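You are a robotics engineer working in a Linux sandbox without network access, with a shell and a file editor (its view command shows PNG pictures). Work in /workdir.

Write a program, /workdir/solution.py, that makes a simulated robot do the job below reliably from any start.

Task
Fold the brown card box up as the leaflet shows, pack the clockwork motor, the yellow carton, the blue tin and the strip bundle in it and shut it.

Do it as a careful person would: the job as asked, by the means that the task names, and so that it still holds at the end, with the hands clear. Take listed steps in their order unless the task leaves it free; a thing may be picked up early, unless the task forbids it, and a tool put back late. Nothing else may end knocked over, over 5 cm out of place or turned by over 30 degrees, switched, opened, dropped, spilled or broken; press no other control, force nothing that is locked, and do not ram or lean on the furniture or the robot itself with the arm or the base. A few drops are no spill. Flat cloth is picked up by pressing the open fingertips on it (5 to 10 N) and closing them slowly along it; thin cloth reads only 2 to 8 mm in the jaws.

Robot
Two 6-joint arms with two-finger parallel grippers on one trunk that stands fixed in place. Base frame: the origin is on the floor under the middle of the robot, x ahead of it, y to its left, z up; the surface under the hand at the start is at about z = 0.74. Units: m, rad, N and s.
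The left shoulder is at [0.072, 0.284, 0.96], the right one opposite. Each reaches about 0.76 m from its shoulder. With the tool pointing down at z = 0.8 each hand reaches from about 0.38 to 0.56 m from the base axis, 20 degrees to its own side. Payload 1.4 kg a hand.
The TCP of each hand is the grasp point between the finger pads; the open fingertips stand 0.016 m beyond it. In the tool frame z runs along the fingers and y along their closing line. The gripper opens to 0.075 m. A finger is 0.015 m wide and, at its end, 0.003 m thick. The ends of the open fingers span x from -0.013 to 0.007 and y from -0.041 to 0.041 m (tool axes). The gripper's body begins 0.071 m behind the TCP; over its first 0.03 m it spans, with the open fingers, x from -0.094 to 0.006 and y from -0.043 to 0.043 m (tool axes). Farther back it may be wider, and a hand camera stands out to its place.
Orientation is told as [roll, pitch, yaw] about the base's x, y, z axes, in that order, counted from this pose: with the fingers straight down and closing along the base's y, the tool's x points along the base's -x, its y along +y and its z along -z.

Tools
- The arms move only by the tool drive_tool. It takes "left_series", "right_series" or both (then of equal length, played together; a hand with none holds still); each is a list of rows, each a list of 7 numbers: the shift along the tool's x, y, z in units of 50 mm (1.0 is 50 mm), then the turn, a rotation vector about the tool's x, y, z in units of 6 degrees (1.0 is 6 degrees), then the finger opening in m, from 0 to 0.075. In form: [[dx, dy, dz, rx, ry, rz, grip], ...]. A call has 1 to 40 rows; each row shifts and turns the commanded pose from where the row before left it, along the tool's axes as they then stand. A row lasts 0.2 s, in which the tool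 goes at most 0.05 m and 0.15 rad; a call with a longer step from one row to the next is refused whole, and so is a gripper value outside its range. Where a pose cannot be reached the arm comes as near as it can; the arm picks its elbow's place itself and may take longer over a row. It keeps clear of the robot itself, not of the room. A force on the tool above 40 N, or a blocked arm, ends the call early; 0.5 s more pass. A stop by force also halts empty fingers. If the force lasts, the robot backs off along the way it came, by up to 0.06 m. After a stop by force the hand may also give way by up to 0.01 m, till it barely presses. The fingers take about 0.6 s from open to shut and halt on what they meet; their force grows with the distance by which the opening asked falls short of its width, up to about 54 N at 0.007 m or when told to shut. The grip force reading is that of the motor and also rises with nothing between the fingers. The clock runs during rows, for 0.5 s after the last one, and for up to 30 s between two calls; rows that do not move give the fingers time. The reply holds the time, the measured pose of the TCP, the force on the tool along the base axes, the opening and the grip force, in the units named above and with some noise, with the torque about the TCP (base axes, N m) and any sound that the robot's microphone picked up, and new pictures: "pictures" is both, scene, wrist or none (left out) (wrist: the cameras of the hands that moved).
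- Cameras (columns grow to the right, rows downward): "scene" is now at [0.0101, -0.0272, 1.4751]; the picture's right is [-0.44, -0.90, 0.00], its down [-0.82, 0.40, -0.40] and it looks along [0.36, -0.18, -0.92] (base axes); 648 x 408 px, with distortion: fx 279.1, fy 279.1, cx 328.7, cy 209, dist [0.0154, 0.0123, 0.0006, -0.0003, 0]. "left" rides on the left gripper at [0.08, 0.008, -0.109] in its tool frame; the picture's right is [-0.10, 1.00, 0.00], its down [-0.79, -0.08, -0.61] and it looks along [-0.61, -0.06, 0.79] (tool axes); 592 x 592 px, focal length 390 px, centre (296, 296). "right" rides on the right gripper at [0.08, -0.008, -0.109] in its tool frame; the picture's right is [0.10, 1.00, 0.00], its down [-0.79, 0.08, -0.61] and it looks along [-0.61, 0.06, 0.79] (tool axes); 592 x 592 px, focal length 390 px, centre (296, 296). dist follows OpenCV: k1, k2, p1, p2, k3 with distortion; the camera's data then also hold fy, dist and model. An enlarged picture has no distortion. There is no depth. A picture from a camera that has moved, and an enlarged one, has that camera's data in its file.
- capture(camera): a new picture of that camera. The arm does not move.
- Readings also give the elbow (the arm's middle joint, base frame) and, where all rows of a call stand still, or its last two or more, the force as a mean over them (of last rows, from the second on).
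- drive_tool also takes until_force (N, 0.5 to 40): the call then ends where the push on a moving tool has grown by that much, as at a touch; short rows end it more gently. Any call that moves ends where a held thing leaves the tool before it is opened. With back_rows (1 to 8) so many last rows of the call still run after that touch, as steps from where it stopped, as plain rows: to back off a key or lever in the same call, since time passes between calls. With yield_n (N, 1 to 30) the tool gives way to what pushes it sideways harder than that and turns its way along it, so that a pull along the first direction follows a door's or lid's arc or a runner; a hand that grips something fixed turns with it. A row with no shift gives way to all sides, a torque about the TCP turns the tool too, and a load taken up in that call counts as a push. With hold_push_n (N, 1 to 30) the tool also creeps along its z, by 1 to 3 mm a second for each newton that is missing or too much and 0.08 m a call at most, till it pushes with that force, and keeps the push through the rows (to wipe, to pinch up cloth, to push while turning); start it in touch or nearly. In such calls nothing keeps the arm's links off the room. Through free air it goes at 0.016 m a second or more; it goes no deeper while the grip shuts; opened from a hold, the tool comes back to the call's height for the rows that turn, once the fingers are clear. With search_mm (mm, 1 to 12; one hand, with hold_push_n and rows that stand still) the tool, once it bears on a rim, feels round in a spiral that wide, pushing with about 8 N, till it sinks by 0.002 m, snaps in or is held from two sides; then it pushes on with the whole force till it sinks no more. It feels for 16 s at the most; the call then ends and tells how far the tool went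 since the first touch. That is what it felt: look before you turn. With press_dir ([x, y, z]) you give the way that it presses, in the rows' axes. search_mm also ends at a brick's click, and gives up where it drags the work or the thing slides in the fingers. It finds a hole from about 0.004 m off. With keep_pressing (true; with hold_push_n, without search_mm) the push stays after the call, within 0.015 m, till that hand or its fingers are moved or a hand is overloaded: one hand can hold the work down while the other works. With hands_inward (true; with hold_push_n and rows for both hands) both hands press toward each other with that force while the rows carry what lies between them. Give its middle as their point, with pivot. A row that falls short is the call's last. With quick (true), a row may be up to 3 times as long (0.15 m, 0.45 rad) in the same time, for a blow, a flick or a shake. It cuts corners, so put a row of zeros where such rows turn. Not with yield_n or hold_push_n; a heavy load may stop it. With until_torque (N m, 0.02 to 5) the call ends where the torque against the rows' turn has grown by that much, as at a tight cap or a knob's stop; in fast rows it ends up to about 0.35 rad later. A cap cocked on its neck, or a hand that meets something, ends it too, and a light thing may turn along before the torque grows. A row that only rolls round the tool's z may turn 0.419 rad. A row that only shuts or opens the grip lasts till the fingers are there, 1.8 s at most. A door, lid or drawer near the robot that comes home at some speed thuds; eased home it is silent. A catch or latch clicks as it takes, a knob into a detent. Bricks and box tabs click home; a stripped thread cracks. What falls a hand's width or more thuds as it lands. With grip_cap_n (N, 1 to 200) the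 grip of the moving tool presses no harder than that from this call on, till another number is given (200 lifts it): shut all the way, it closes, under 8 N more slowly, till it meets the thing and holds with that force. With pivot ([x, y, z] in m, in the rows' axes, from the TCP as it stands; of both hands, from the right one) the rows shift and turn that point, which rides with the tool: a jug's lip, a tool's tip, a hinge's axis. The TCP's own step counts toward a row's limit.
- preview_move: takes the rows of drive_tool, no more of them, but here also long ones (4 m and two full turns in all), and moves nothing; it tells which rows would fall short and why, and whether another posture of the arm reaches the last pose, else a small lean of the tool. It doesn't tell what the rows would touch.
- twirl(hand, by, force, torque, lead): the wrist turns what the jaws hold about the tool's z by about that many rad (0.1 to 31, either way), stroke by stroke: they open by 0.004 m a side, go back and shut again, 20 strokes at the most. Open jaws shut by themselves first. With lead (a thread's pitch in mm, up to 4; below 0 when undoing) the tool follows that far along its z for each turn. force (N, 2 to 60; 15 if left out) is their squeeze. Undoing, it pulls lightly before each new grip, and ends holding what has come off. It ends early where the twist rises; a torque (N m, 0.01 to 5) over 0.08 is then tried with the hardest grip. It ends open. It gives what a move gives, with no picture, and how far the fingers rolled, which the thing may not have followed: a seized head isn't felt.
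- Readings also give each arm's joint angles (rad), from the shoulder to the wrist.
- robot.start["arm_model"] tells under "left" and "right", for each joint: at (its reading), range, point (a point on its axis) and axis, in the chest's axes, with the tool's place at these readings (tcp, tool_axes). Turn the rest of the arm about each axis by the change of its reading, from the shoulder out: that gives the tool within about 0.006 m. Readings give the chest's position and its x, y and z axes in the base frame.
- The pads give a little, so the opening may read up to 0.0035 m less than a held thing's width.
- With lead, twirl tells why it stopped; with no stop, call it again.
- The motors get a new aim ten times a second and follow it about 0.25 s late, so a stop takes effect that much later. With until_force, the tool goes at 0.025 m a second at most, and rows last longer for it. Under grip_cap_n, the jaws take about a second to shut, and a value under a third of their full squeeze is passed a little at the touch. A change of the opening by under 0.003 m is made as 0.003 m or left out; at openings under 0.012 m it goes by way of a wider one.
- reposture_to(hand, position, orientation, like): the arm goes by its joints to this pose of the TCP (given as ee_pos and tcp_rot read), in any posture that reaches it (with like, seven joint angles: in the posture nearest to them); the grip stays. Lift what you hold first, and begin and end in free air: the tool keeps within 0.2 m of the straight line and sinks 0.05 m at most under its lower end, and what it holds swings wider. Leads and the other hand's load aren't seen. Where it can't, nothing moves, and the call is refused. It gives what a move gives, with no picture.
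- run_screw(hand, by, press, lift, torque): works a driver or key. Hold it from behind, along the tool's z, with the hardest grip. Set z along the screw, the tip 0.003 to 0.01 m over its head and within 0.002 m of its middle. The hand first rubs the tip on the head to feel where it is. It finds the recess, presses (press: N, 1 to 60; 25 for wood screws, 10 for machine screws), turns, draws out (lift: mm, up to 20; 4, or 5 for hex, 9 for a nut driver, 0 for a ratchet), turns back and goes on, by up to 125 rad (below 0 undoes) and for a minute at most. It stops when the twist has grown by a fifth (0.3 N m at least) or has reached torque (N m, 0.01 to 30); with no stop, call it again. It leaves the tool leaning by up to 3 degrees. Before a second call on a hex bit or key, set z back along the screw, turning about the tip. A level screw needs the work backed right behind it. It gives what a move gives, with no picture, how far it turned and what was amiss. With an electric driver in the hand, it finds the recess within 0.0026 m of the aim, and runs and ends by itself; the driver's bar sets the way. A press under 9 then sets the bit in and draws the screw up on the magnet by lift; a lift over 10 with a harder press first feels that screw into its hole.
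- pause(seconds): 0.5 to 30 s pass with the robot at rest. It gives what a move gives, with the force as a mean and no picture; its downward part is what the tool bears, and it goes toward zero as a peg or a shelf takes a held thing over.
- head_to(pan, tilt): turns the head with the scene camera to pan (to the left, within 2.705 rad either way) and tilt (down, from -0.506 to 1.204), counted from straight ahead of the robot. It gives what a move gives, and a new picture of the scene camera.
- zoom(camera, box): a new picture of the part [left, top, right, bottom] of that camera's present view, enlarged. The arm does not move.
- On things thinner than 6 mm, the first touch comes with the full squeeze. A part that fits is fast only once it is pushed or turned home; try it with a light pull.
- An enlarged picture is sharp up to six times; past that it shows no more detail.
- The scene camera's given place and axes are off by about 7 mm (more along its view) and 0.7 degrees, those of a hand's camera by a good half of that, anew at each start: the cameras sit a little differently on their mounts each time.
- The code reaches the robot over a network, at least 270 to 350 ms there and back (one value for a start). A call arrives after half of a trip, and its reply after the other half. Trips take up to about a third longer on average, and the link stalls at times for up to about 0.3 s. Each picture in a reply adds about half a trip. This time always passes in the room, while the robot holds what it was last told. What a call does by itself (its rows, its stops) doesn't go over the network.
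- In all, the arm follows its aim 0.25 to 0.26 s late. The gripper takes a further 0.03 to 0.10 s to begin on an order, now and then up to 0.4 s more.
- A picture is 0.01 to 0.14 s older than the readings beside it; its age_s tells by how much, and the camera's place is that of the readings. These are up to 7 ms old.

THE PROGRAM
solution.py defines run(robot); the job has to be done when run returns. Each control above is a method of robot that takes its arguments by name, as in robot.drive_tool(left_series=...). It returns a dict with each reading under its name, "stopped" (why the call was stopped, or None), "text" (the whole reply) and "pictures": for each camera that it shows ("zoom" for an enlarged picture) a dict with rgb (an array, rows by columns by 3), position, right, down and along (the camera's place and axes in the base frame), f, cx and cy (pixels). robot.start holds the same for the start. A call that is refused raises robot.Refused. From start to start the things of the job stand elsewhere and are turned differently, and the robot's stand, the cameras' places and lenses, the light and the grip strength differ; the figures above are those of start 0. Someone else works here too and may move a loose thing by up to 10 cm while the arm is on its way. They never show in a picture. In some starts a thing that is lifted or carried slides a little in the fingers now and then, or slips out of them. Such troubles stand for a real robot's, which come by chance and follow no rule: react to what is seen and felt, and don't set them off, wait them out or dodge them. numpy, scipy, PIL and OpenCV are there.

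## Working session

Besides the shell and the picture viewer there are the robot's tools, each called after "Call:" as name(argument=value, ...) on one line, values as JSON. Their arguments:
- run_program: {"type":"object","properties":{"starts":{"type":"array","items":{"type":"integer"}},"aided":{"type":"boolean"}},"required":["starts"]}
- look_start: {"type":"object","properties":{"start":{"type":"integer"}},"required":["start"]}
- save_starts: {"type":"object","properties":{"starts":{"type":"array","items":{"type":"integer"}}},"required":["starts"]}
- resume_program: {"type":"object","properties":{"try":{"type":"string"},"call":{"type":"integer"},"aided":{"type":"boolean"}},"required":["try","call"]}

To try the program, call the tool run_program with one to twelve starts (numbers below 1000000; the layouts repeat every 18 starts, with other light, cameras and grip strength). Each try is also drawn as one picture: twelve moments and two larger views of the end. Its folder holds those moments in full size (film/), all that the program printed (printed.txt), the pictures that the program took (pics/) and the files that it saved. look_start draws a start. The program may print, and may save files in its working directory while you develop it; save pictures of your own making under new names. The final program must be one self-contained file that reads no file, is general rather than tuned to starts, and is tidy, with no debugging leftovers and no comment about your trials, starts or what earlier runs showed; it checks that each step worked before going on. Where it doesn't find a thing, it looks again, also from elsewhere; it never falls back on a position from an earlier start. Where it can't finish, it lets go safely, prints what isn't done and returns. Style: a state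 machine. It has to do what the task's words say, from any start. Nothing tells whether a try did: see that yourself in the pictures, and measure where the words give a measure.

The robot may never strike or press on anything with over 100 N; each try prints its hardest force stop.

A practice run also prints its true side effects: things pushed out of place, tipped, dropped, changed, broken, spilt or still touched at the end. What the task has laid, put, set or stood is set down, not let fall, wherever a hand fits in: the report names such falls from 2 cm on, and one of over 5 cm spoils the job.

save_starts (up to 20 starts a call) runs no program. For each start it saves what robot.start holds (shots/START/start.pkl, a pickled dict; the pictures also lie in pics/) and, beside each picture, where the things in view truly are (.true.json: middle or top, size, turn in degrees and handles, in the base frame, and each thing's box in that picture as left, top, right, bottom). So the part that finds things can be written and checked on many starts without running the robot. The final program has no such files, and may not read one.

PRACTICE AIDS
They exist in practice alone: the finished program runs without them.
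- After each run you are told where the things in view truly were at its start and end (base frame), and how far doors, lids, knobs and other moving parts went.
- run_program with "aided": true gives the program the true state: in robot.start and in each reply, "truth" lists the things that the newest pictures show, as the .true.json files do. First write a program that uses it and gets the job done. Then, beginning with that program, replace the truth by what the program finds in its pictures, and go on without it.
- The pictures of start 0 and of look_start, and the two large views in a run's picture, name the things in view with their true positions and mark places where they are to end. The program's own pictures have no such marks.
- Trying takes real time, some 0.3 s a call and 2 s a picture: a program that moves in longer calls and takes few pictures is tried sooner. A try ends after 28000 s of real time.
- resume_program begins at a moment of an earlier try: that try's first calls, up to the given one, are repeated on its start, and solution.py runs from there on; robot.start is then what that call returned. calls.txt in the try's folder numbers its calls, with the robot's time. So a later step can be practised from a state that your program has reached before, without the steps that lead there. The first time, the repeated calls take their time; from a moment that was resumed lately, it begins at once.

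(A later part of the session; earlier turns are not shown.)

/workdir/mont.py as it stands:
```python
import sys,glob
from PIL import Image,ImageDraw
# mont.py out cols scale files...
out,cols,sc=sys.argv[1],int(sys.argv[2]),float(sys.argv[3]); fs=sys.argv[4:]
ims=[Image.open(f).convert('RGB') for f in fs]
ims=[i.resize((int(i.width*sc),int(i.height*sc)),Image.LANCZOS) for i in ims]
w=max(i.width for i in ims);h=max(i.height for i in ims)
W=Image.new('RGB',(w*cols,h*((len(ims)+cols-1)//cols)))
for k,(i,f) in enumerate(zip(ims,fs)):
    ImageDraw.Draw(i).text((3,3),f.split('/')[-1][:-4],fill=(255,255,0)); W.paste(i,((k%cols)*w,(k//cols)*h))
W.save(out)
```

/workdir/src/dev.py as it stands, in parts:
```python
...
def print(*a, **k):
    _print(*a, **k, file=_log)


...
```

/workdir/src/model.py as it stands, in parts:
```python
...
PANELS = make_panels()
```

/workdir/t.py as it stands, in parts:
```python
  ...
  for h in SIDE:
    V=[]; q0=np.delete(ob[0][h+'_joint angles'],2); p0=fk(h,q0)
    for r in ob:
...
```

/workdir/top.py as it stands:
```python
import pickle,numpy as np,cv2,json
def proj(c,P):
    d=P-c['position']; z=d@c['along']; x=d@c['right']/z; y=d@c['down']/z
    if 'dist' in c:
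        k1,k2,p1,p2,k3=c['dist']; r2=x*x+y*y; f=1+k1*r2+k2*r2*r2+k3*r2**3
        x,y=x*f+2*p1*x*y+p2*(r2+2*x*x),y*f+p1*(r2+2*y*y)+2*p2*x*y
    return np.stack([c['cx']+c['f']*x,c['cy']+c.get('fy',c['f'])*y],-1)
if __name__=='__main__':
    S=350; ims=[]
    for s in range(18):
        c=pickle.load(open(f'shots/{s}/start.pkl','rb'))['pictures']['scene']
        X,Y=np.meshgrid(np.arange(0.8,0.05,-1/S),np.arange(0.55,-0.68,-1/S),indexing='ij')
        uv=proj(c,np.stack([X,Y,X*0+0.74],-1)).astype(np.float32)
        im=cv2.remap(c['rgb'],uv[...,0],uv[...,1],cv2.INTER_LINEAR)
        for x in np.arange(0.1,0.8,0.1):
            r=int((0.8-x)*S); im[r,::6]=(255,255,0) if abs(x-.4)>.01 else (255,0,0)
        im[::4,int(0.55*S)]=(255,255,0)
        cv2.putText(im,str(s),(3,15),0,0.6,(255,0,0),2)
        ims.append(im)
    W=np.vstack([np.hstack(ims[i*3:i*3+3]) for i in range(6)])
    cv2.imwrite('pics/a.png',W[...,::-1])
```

```bash
cd /workdir && sed -i "s/ob\[0\]\[h+'_joint angles'\]/ob[1][h+'_joint angles']/" t.py && time python3 t.py
```

```text
start5 l 12 med 0.74 flex [-0.   0.6  2.6  5.4 12.2 30.7]
start5 l 12 med 0.52 dir [ 2.7  0.6  2.9  3.9 -1.8  0.3]
start5 l 12 med 0.66 gsign [-0.   0.   0.9 -0.7 -0.2 14.5]
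start5 l 12 med 0.44 flex [ 0.   0.2  8.3 -5.7 -8.  99.5] dir [ 2.9  1.3  3.1  4.8 -2.3 -0.1] gsign [ 0.  -0.7 -1.7  1.4  6.6 -2.8]
start5 r 12 med 0.51 flex [ 0.   2.  -0.1 12.8 -2.5 53.8]
start5 r 12 med 0.60 dir [ 2.2  0.3  1.5  2.2  0.4 -1.9]
start5 r 12 med 0.60 gsign [-0.  -8.1  1.9  2.1 -2.1  5.1]
start5 r 12 med 0.34 flex [ -0.    1.4   1.4  15.6 -14.6   1.2] dir [ 3.   1.2  2.8  3.   1.2 -0.7] gsign [ 0.  -1.7 -0.  -2.8  1.5 -1. ]
start12 l 10 med 0.46 flex [ 0.   0.6  4.2 10.3  5.6 -1.2]
start12 l 10 med 0.42 dir [ 1.7 -1.   0.5  3.2  1.2  1.9]
start12 l 10 med 0.50 gsign [-0.  -4.  14.2 -0.3 -1.7  2.6]
start12 l 10 med 0.34 flex [-0.  -0.3  2.5  8.1  6.3  1.5] dir [ 1.4 -0.6 -0.6  2.   1.1  1.9] gsign [-0.  -0.4  1.7 -3.6 -4.2  3.3]
start12 r 11 med 0.48 flex [-0.   1.3 -0.3 16.2  7.  18.4]
start12 r 11 med 0.49 dir [ 2.5 -0.6 -0.1 -1.3 -0.  -2.3]
start12 r 11 med 0.55 gsign [ 0.  -1.   1.3  1.5 -0.4  2.8]
start12 r 11 med 0.42 flex [ 0.   1.6 -0.3  8.7 -1.3 -1.1] dir [ 1.9 -0.8 -0.6 -0.8  0.5 -1.6] gsign [-0.  -1.7  1.1  1.3  0.5  0.1]
start8 l 12 med 0.62 flex [ 0.   1.  -5.5  9.1  3.4 -7.8]
start8 l 12 med 0.54 dir [ 1.7  1.9  2.1  5.1 -0.6  1.2]
start8 l 12 med 0.60 gsign [ 0.  -1.6 -0.7 -0.7  3.1  6. ]
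start8 l 12 med 0.48 flex [  0.    0.7  -4.4  20.6   1.1 401.7] dir [ 1.3  1.2  1.7  1.4 -0.3  0.2] gsign [  0.   -0.4   1.7  -4.2   3.4 -26.7]
start8 r 10 med 0.53 flex [  0.    2.6   2.   19.2 -15.8  78.8]
start8 r 10 med 0.57 dir [ 2.7 -1.8  1.   5.5 -1.5  0.4]
start8 r 10 med 0.69 gsign [-0.  -0.1  1.7  2.6 -0.5  2.5]
start8 r 10 med 0.43 flex [ -0.    1.2   2.8   9.7 -44.9  -1.6] dir [ 3.3 -0.8 -3.1 -1.4 -0.3  0.8] gsign [-0.  -1.3  1.2 -1.9  4.7  0.8]
[[  0.   -8.6  -4.8   0.3   0.   -0. ]
 [  0.   -6.1  -4.4   0.   -0.3   0.1]
 [  0.   -9.9  -4.5   0.4  -0.    0. ]
 [  0.   -4.8  -4.7  -0.2   0.   -0. ]
 [  0.   -5.6  -4.7   0.1  -0.1   0. ]
 [  0.   -7.7  -3.9   0.3  -0.1   0. ]
 [  0.   -7.6  -4.3   0.4  -0.    0. ]
 [  0.  -10.   -4.9   0.3  -0.1  -0. ]
 [  0.  -10.9  -4.2   0.6  -0.1   0.1]
 [  0.   -6.4  -4.3  -0.    0.   -0. ]]
real	0m23.790s
user	0m45.556s
sys	0m0.084s
```

```bash
cd /workdir
python3 top.py; python3 - <<'E'
import cv2
im=cv2.imread('/workdir/pics/a.png'); print(im.shape)
E
```

```text
(1578, 1293, 3)
```

View /workdir/pics/a.png

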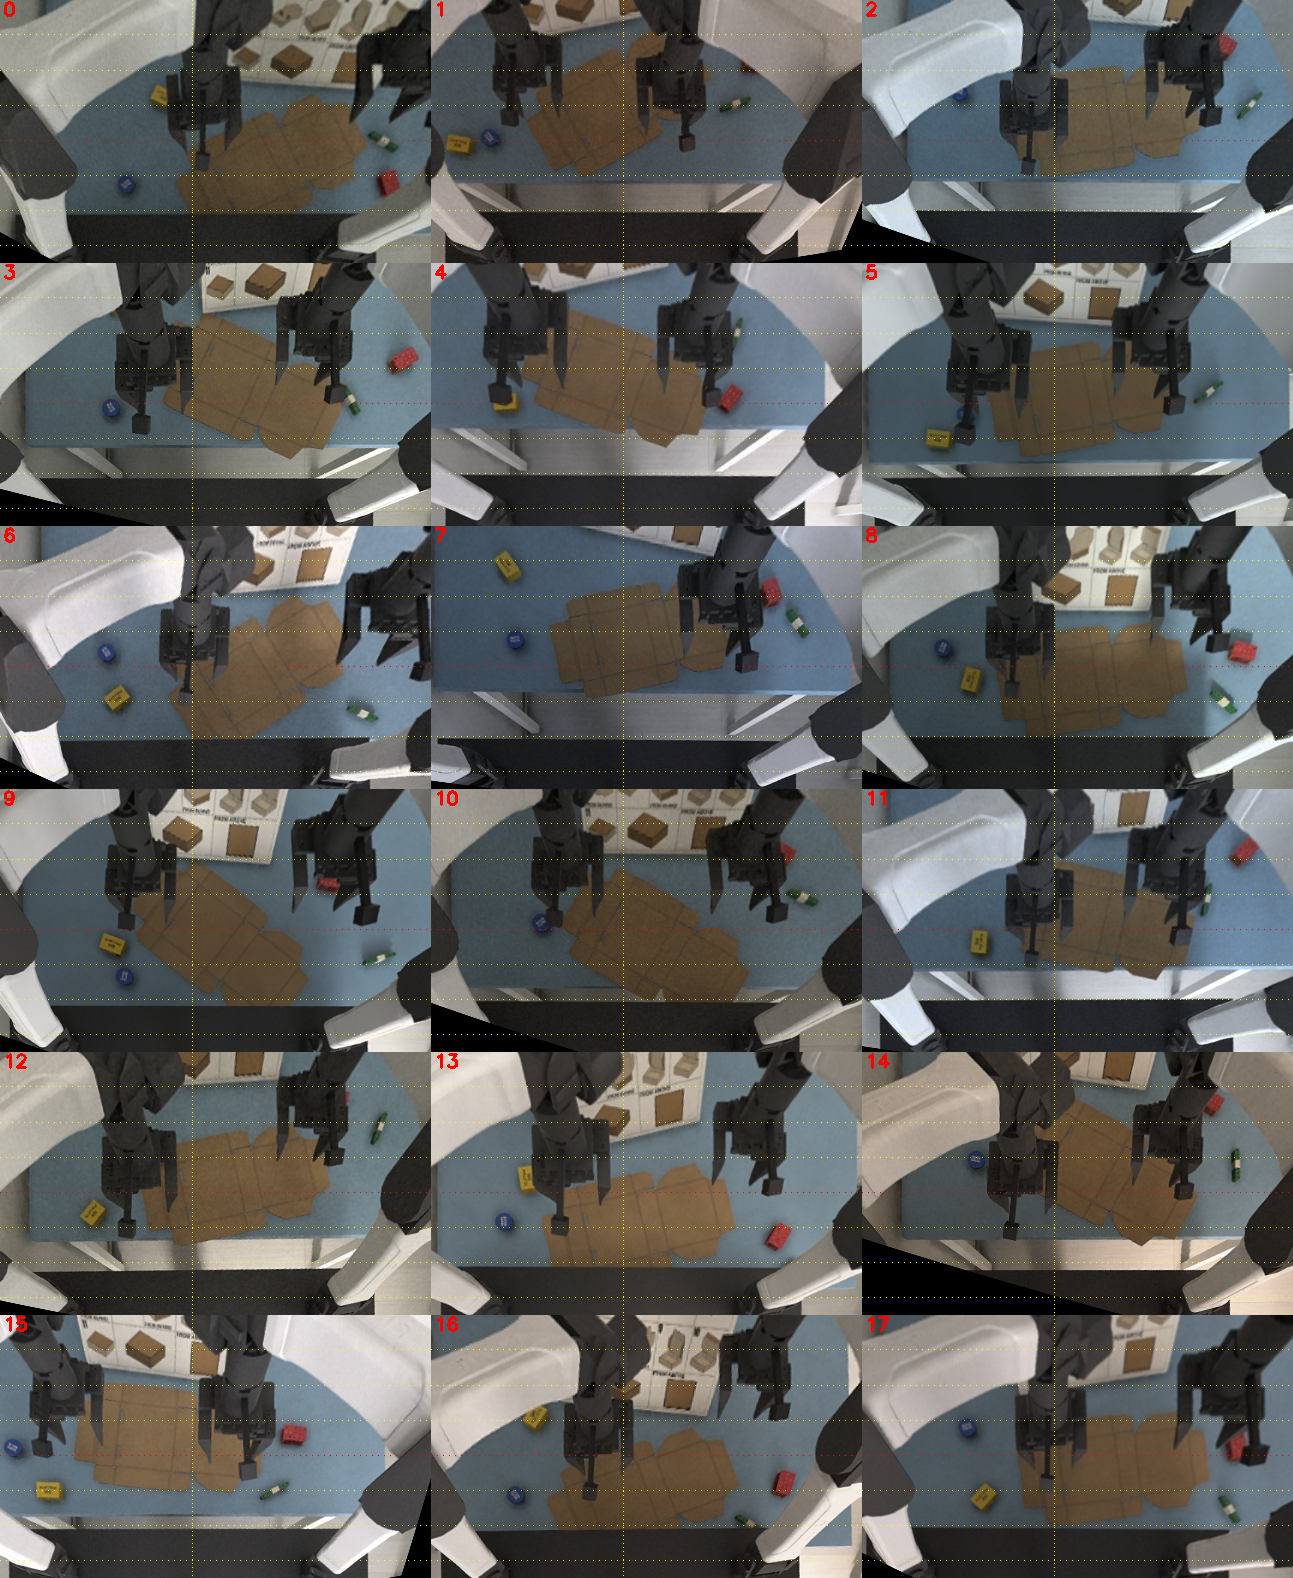

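```bash
cd /workdir && ls runs/002_start3/pics runs/003_start8/pics | grep png | tr '\n' ' '; python3 mont.py pics/a.png 3 0.8 $(ls runs/002_start3/pics/*zoom*.png | head -6)
```

```text
000_left.png 000_right.png 000_scene.png 001_left.png 001_right.png 001_scene.png 002_scene.png 003_zoom.png 004_zoom.png 005_zoom.png 006_zoom.png 007_zoom.png 008_zoom.png 009_zoom.png 010_zoom.png 000_left.png 000_right.png 000_scene.png 006_scene.png 007_zoom.png 008_zoom.png 010_zoom.png 011_zoom.png 014_zoom.png 015_zoom.png 018_left.png 
```

View /workdir/pics/a.png

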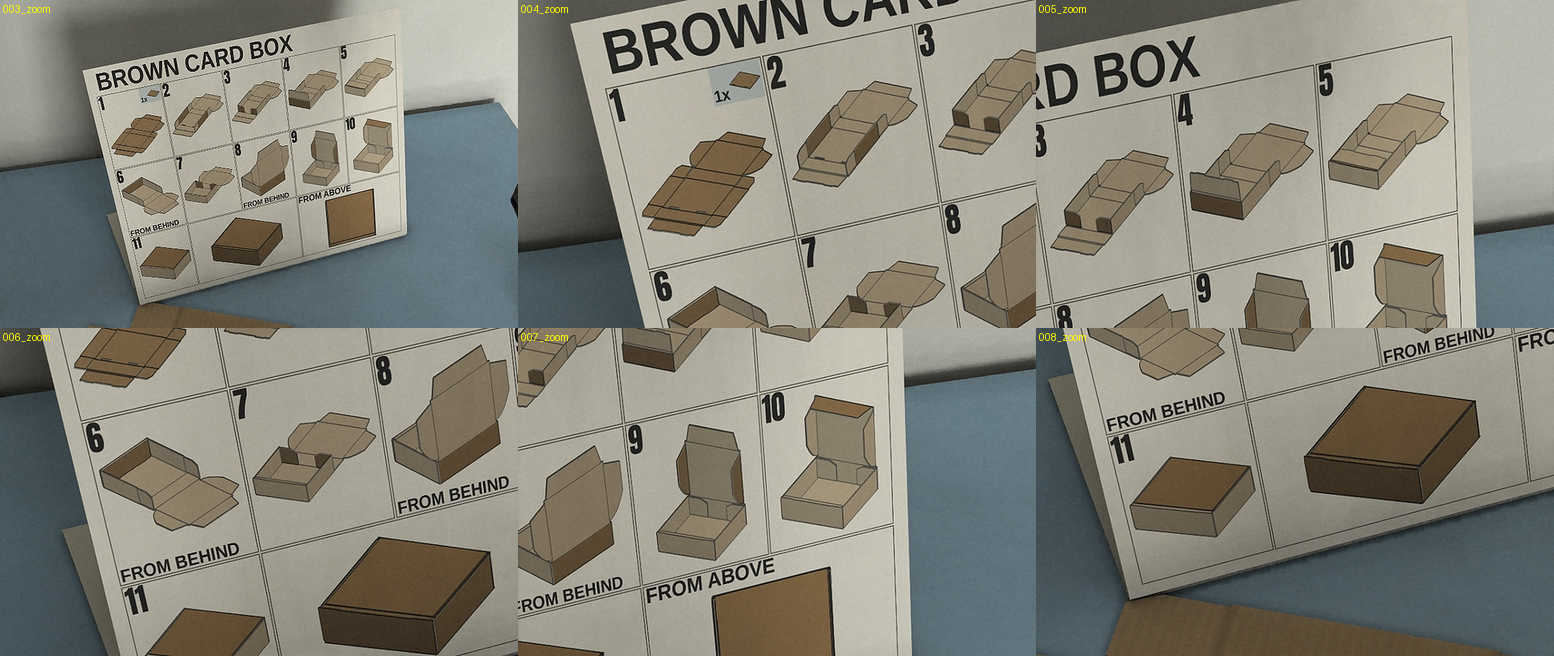

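```bash
cd /workdir && python3 - <<'E'
import cv2,numpy as np
rows=[]
for s,f in [(5,'008_left'),(12,None),(8,None)]:
    import glob
    L=sorted(glob.glob(f'runs/016_start{s}/pics/*_left.png'))[1:]; Rr=sorted(glob.glob(f'runs/016_start{s}/pics/*_right.png'))[1:]
    t=[]
    for F in (L,Rr):
        im=cv2.imread(F[3]); t+= [im[230:330,150:230],im[230:330,370:450]] if F is L else [im[230:330,142:222],im[230:330,362:442]]
        im=cv2.imread(F[1]); t+=[im[230:330,256:336]]
    rows.append(np.hstack(t))
im=cv2.resize(np.vstack(rows),None,fx=3,fy=3,interpolation=cv2.INTER_CUBIC)
cv2.imwrite('pics/a.png',(255*(im/255.)**0.7).astype(np.uint8))
E
ls runs/003_start8/pics runs/004_start8/pics runs/005_start8/pics| grep png | tr '\n' ' '
```

```text
000_left.png 000_right.png 000_scene.png 006_scene.png 007_zoom.png 008_zoom.png 010_zoom.png 011_zoom.png 014_zoom.png 015_zoom.png 018_left.png 000_left.png 000_right.png 000_scene.png 011_zoom.png 017_zoom.png 019_zoom.png 022_zoom.png 024_zoom.png 026_zoom.png 028_zoom.png 031_zoom.png 033_zoom.png 035_zoom.png 000_left.png 000_right.png 000_scene.png 
```

View /workdir/pics/a.png

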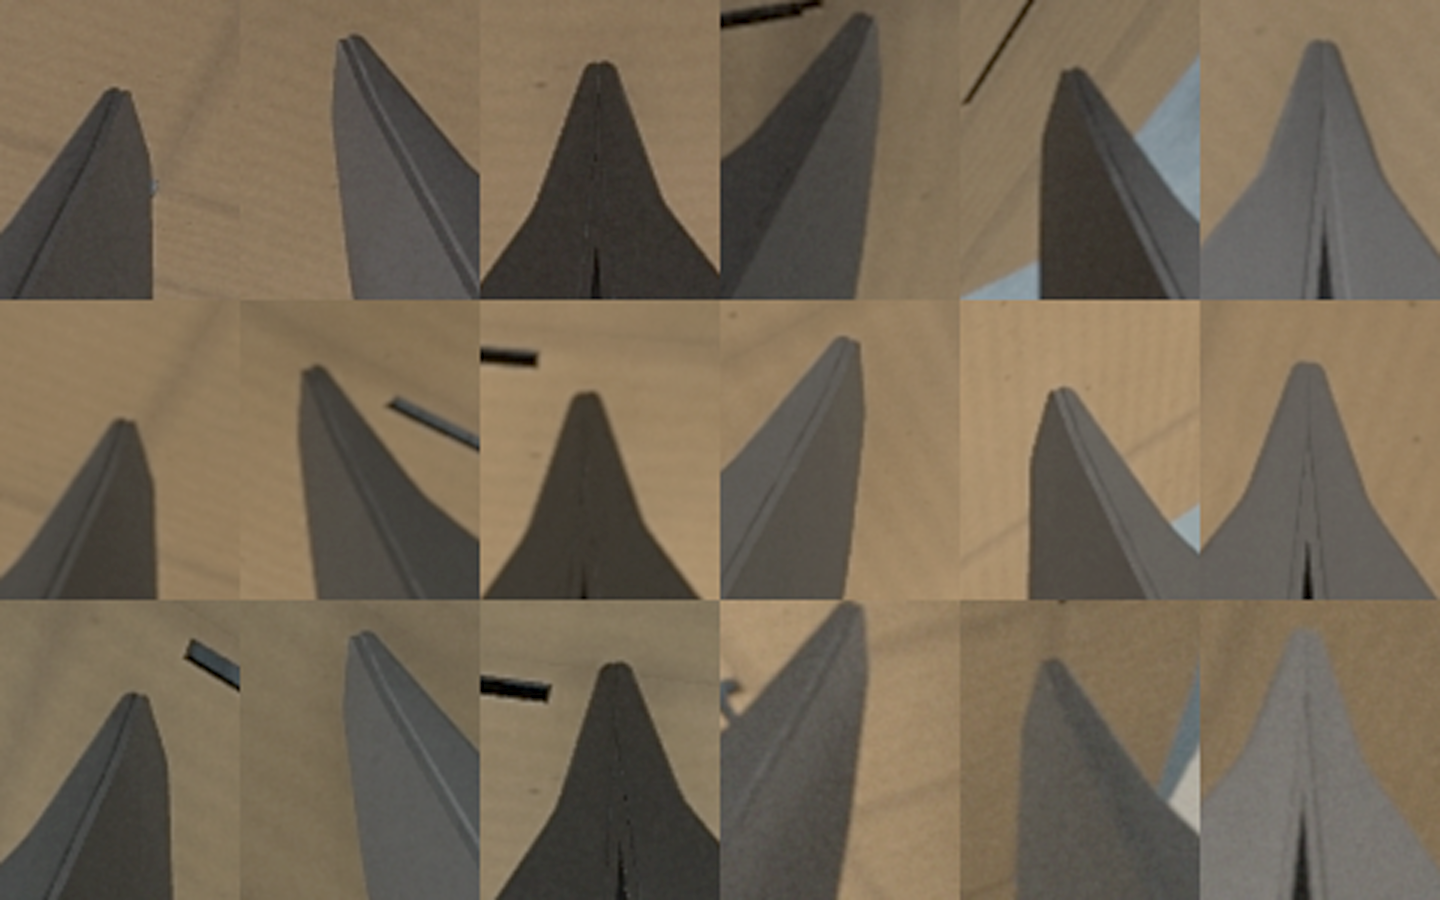

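```bash
cd /workdir && cat > src/a_kin.py <<'E'
import cv2
import numpy as np
from scipy import ndimage
from scipy.optimize import least_squares
from scipy.spatial.transform import Rotation as Rot

# ---------------------------------------------------------------- arm model

HANDS = ('left', 'right')
SIDE = {'left': 1.0, 'right': -1.0}
TABLE = 0.74
UPPER, FORE, FORE_BEND, WRIST, HAND, OFFSET, TIP = 0.264, 0.2522, 0.2402, 0.0739, 0.1665, 0.044, 0.016
Q_LOW = np.array([-2.583, -1.535, 0.035, -1.535, 0.035, -2.059])
Q_HIGH = np.array([3.019, 2.059, 3.054, 1.535, 3.106, 2.059])
STIFFNESS = np.array([75.0, 75.0, 75.0, 10.5, 10.5, 10.5])
FLEX = np.array([1.0, 1.0, 1.5, 10.0, 10.0, 10.0]) / 1000
DOWN = np.diag([-1.0, 1.0, -1.0])
X, Y, Z = np.eye(3)


def unit(v):
    v = np.asarray(v, float)
    return v / np.linalg.norm(v)


def rot(axis, angle):
    x, y, z = unit(axis)
    K = np.array([[0, -z, y], [z, 0, -x], [-y, x, 0]])
    return np.eye(3) + np.sin(angle) * K + (1 - np.cos(angle)) * K @ K


def turn(axis, degrees):
    return rot(axis, np.radians(degrees))


def rotvec(R):
    return Rot.from_matrix(R).as_rotvec()


def matrix(v):
    return Rot.from_rotvec(v).as_matrix()


def fk(hand, q):
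    """Fingertip position, tool axes, and the joints' places and axes."""
    s = SIDE[hand]
    out = np.array([np.cos(q[0]), -s * np.sin(q[0]), 0.0])
    across = np.array([-out[1], out[0], 0.0])

    def link(angle):
        return out * np.sin(angle) + Z * np.cos(angle)

    shoulder = np.array([0.06, 0.3 * s, 0.96]) + 0.02 * out
    elbow = shoulder + UPPER * link(q[1])
    wrist = elbow + FORE * link(q[1] + q[2] - FORE_BEND)
    pitch = q[1] + q[2] + q[3]
    knuckle = wrist + WRIST * link(pitch)
    R = np.column_stack([link(pitch + np.pi / 2), across, link(pitch)])
    axes = [-s * Z, across, across, across, -s * R[:, 0]]
    R = R @ rot(X, -s * (q[4] - np.pi / 2)) @ rot(Z, -s * q[5])
    places = np.array([shoulder - 0.02 * out, shoulder, elbow, wrist, knuckle, knuckle])
    return knuckle + (HAND + TIP) * R[:, 2] + OFFSET * R[:, 0], R, places, np.array(axes + [-s * R[:, 2]])


def ik(hand, p, R):
    """Joint angles for a fingertip pose and the least room left to a joint's end (below 0: out of reach)."""
    s = SIDE[hand]
    z = R[:, 2]
    knuckle = p - (HAND + TIP) * z - OFFSET * R[:, 0] - np.array([0.06, 0.3 * s, 0.96])
    azimuth = np.arctan2(knuckle[1], knuckle[0])
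    out = np.array([np.cos(azimuth), np.sin(azimuth), 0.0])
    across = np.array([-out[1], out[0], 0.0])
    pitch = np.arctan2(z @ out, z[2]) % (2 * np.pi)
    lean = np.arcsin(np.clip(-z @ across, -1, 1))
    frame = np.column_stack([out * np.cos(pitch) - Z * np.sin(pitch), across, out * np.sin(pitch) + Z * np.cos(pitch)])
    rest = (frame @ rot(X, lean)).T @ R
    a = knuckle @ out - 0.02 - WRIST * np.sin(pitch)
    b = knuckle[2] - WRIST * np.cos(pitch)
    c = (a * a + b * b - UPPER ** 2 - FORE ** 2) / (2 * UPPER * FORE)
    bend = np.arccos(np.clip(c, -1, 1))
    lift = np.arctan2(a, b) - np.arctan2(FORE * np.sin(bend), UPPER + FORE * np.cos(bend))
    q = np.array([-s * azimuth, lift, bend + FORE_BEND, pitch - lift - bend - FORE_BEND, np.pi / 2 - s * lean,
                  -s * np.arctan2(rest[1, 0], rest[0, 0])])
    return q, min((q - Q_LOW).min(), (Q_HIGH - q).min(), bend - 0.15 if c < 1 else 0.85 - c)


def jacobian(hand, q):
    p, _, places, axes = fk(hand, q)
    return np.vstack([np.cross(axes, p - places).T, axes.T])


def holding_torque(hand, q):
    """Joint torques that bear the arm's own weight."""
    p, R, places, axes = fk(hand, q)
    masses = [(1, 1.5, (places[1] + places[2]) / 2), (2, 1.0, (places[2] + places[3]) / 2),
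              (3, 0.85, places[4]), (5, 0.8, p + R @ [-0.03, 0, -0.126])]
    torque = np.zeros(6)
    for last, mass, middle in masses:
        torque[:last + 1] += 9.81 * mass * np.cross(axes, middle - places)[:last + 1, 2]
    return torque


# Capsules round the links: link, two ends and radius (mm). Link 3 is the hand, link 4 a finger.
LINKS = [(0, (0, 0, 0), (0, 0, 264), 45), (1, (-61, -8, 36), (6, 5, 242), 37), (2, (0, -9, -17), (-9, 0, 8), 49),
         (2, (-69, 0, 73), (5, 0, 62), 35), (3, (-44, 0, -166), (-44, 0, -126), 28), (3, (-84, -42, -102), (-84, 42, -116), 10),
         (3, (-5, -38, -106), (-5, 38, -106), 10), (3, (83, 0, -143), (-20, 0, -144), 6), (3, (84, 0, -126), (95, 0, -140), 14),
         (4, (0, 0, -2), (0, 14, -78), 6), (4, (-6, 0, -6), (-66, 10, -84), 6)]


def capsules(hand, q, opening):
    p, R, places, axes = fk(hand, q)
    frames = []
    for a, b in zip(places[1:4], places[2:5]):
        z = unit(b - a)
        frames.append((a, np.column_stack([np.cross(axes[1], z), axes[1], z])))
    frames.append((p, R))
    out = []
    for link, a, b, radius in LINKS:
        for m in (1, -1) if link == 4 else (1,):
            origin, M = frames[min(link, 3)]
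            origin = origin + (link == 4) * m * opening / 2 * M[:, 1]
            out.append(np.r_[origin + M @ np.multiply(a, (1, m, 1)) / 1000, origin + M @ np.multiply(b, (1, m, 1)) / 1000, radius / 1000])
    return np.array(out)


def clearance(one, two):
    d1, d2 = (one[:, 3:6] - one[:, :3])[:, None], (two[:, 3:6] - two[:, :3])[None]
    r = one[:, None, :3] - two[None, :, :3]
    a, e = (d1 * d1).sum(-1), (d2 * d2).sum(-1)
    f, c, b = (d2 * r).sum(-1), (d1 * r).sum(-1), (d1 * d2).sum(-1)
    s = np.clip((b * f - c * e) / (a * e - b * b + 1e-14), 0, 1)
    t = np.clip((b * s + f) / e, 0, 1)
    s = np.clip((b * t - c) / a, 0, 1)
    return (np.linalg.norm(r + d1 * s[..., None] - d2 * t[..., None], axis=-1) - one[:, None, 6] - two[None, :, 6]).min()


E
cat > t.py <<'E'
exec(open('src/a_kin.py').read())
import pickle,glob
np.set_printoptions(precision=2,suppress=True,linewidth=200)
q=np.array([.3,.5,1.5,1.1,1.2,.4])
for h in HANDS:
    p,R,_,_=fk(h,q); J=jacobian(h,q)
    Jn=np.array([np.r_[(fk(h,q+d)[0]-p),rotvec(fk(h,q+d)[1]@R.T)]/1e-6 for d in np.eye(6)*1e-6]).T
    print(abs(J-Jn).max(),ik(h,p,R),holding_torque(h,q))
def tips(ims):
    b=np.max([cv2.GaussianBlur((lambda a:(a[...,0]-a[...,2])/(a.sum(-1)+10))(im.astype(np.float32)),(0,0),0.8) for im in ims],0)
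    out=[]
    for u0,u1 in ((140,250),(350,460)):
        w=b[205:310,u0:u1]; lo,hi=np.percentile(w,4),np.median(w[:30])
        big=cv2.resize(w,None,fx=4,fy=4,interpolation=cv2.INTER_CUBIC)<(lo+hi)/2
        big=cv2.morphologyEx(big.astype(np.uint8),cv2.MORPH_OPEN,np.ones((7,7),np.uint8))
        lab,n=ndimage.label(big); m=lab==np.bincount(lab[-1],minlength=2)[1:].argmax()+1
        v,u=np.nonzero(m); top=v<v.min()+16
        out.append([u0+(u[top].mean()+.5)/4,205+(v[top].mean()+.5)/4])
    return np.array(out)
for run in ['016_start5','016_start12','016_start8']:
    ob=pickle.load(open(f'runs/{run}/obs.pkl','rb'))
    for h in HANDS:
        L=[r for r in ob if h in r['pictures'] and r[h+'_opening']>0.07]
        t=tips([r['pictures'][h]['rgb'] for r in L]); r=L[0]; c=r['pictures'][h]
        R=Rot.from_euler('xyz',r[h+'_tcp_rot']).as_matrix()@DOWN; p=np.array(r[h+'_ee_pos'])
        rays=np.array([R.T@(c['along']+c['right']*(u-c['cx'])/c['f']+c['down']*(v-c['cy'])/c['f']) for u,v in t]); o=R.T@(c['position']-p)
        w=r[h+'_opening']+0.0026
        A=np.c_[rays[1],-rays[0]]; k=np.linalg.lstsq(A,[0,w,0],rcond=None)[0]
        print(run,h,c['f'],t.ravel(),(o+(rays[1]*k[0]+rays[0]*k[1])/2)*1000,r[h+'_opening'],tips([r['pictures'][h]['rgb'] for r in L[:2]]).ravel()-t.ravel())
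E
python3 t.py
```

```text
1.642146693070501e-07 (array([0.3, 0.5, 1.5, 1.1, 1.2, 0.4]), np.float64(0.4349999999999985)) [ 0.   -9.41 -5.19  0.03 -0.2   0.04]
1.642146693070501e-07 (array([0.3, 0.5, 1.5, 1.1, 1.2, 0.4]), np.float64(0.4349999999999985)) [ 0.   -9.41 -5.19  0.03 -0.2   0.04]
016_start5 left 390.3 [187.49 263.44 407.52 245.24] [8.06 0.37 9.12] 0.075 [ 0.28  0.03 -0.1   0.19]
016_start5 right 390.3 [188.93 238.88 401.27 256.5 ] [ 7.    0.74 13.65] 0.075 [-0.9  -0.22  0.15  0.03]
016_start12 left 390.3 [190.16 274.09 396.88 256.82] [ 0.61 -2.01 13.96] 0.075 [-0.82 -0.37 -1.06 -0.71]
016_start12 right 390.3 [183.41 247.44 396.94 263.  ] [ 4.8  -1.17 11.35] 0.075 [ 0.3  -1.07  0.39 -0.21]
016_start8 left 390.3 [194.33 265.52 411.45 244.64] [ 6.47  1.5  10.45] 0.075 [-0.27 -0.81  0.16 -0.73]
016_start8 right 390.3 [185.4  235.35 393.15 257.59] [ 5.9  -1.83 16.21] 0.075 [-1.05 -1.32  0.34 -4.73]
```

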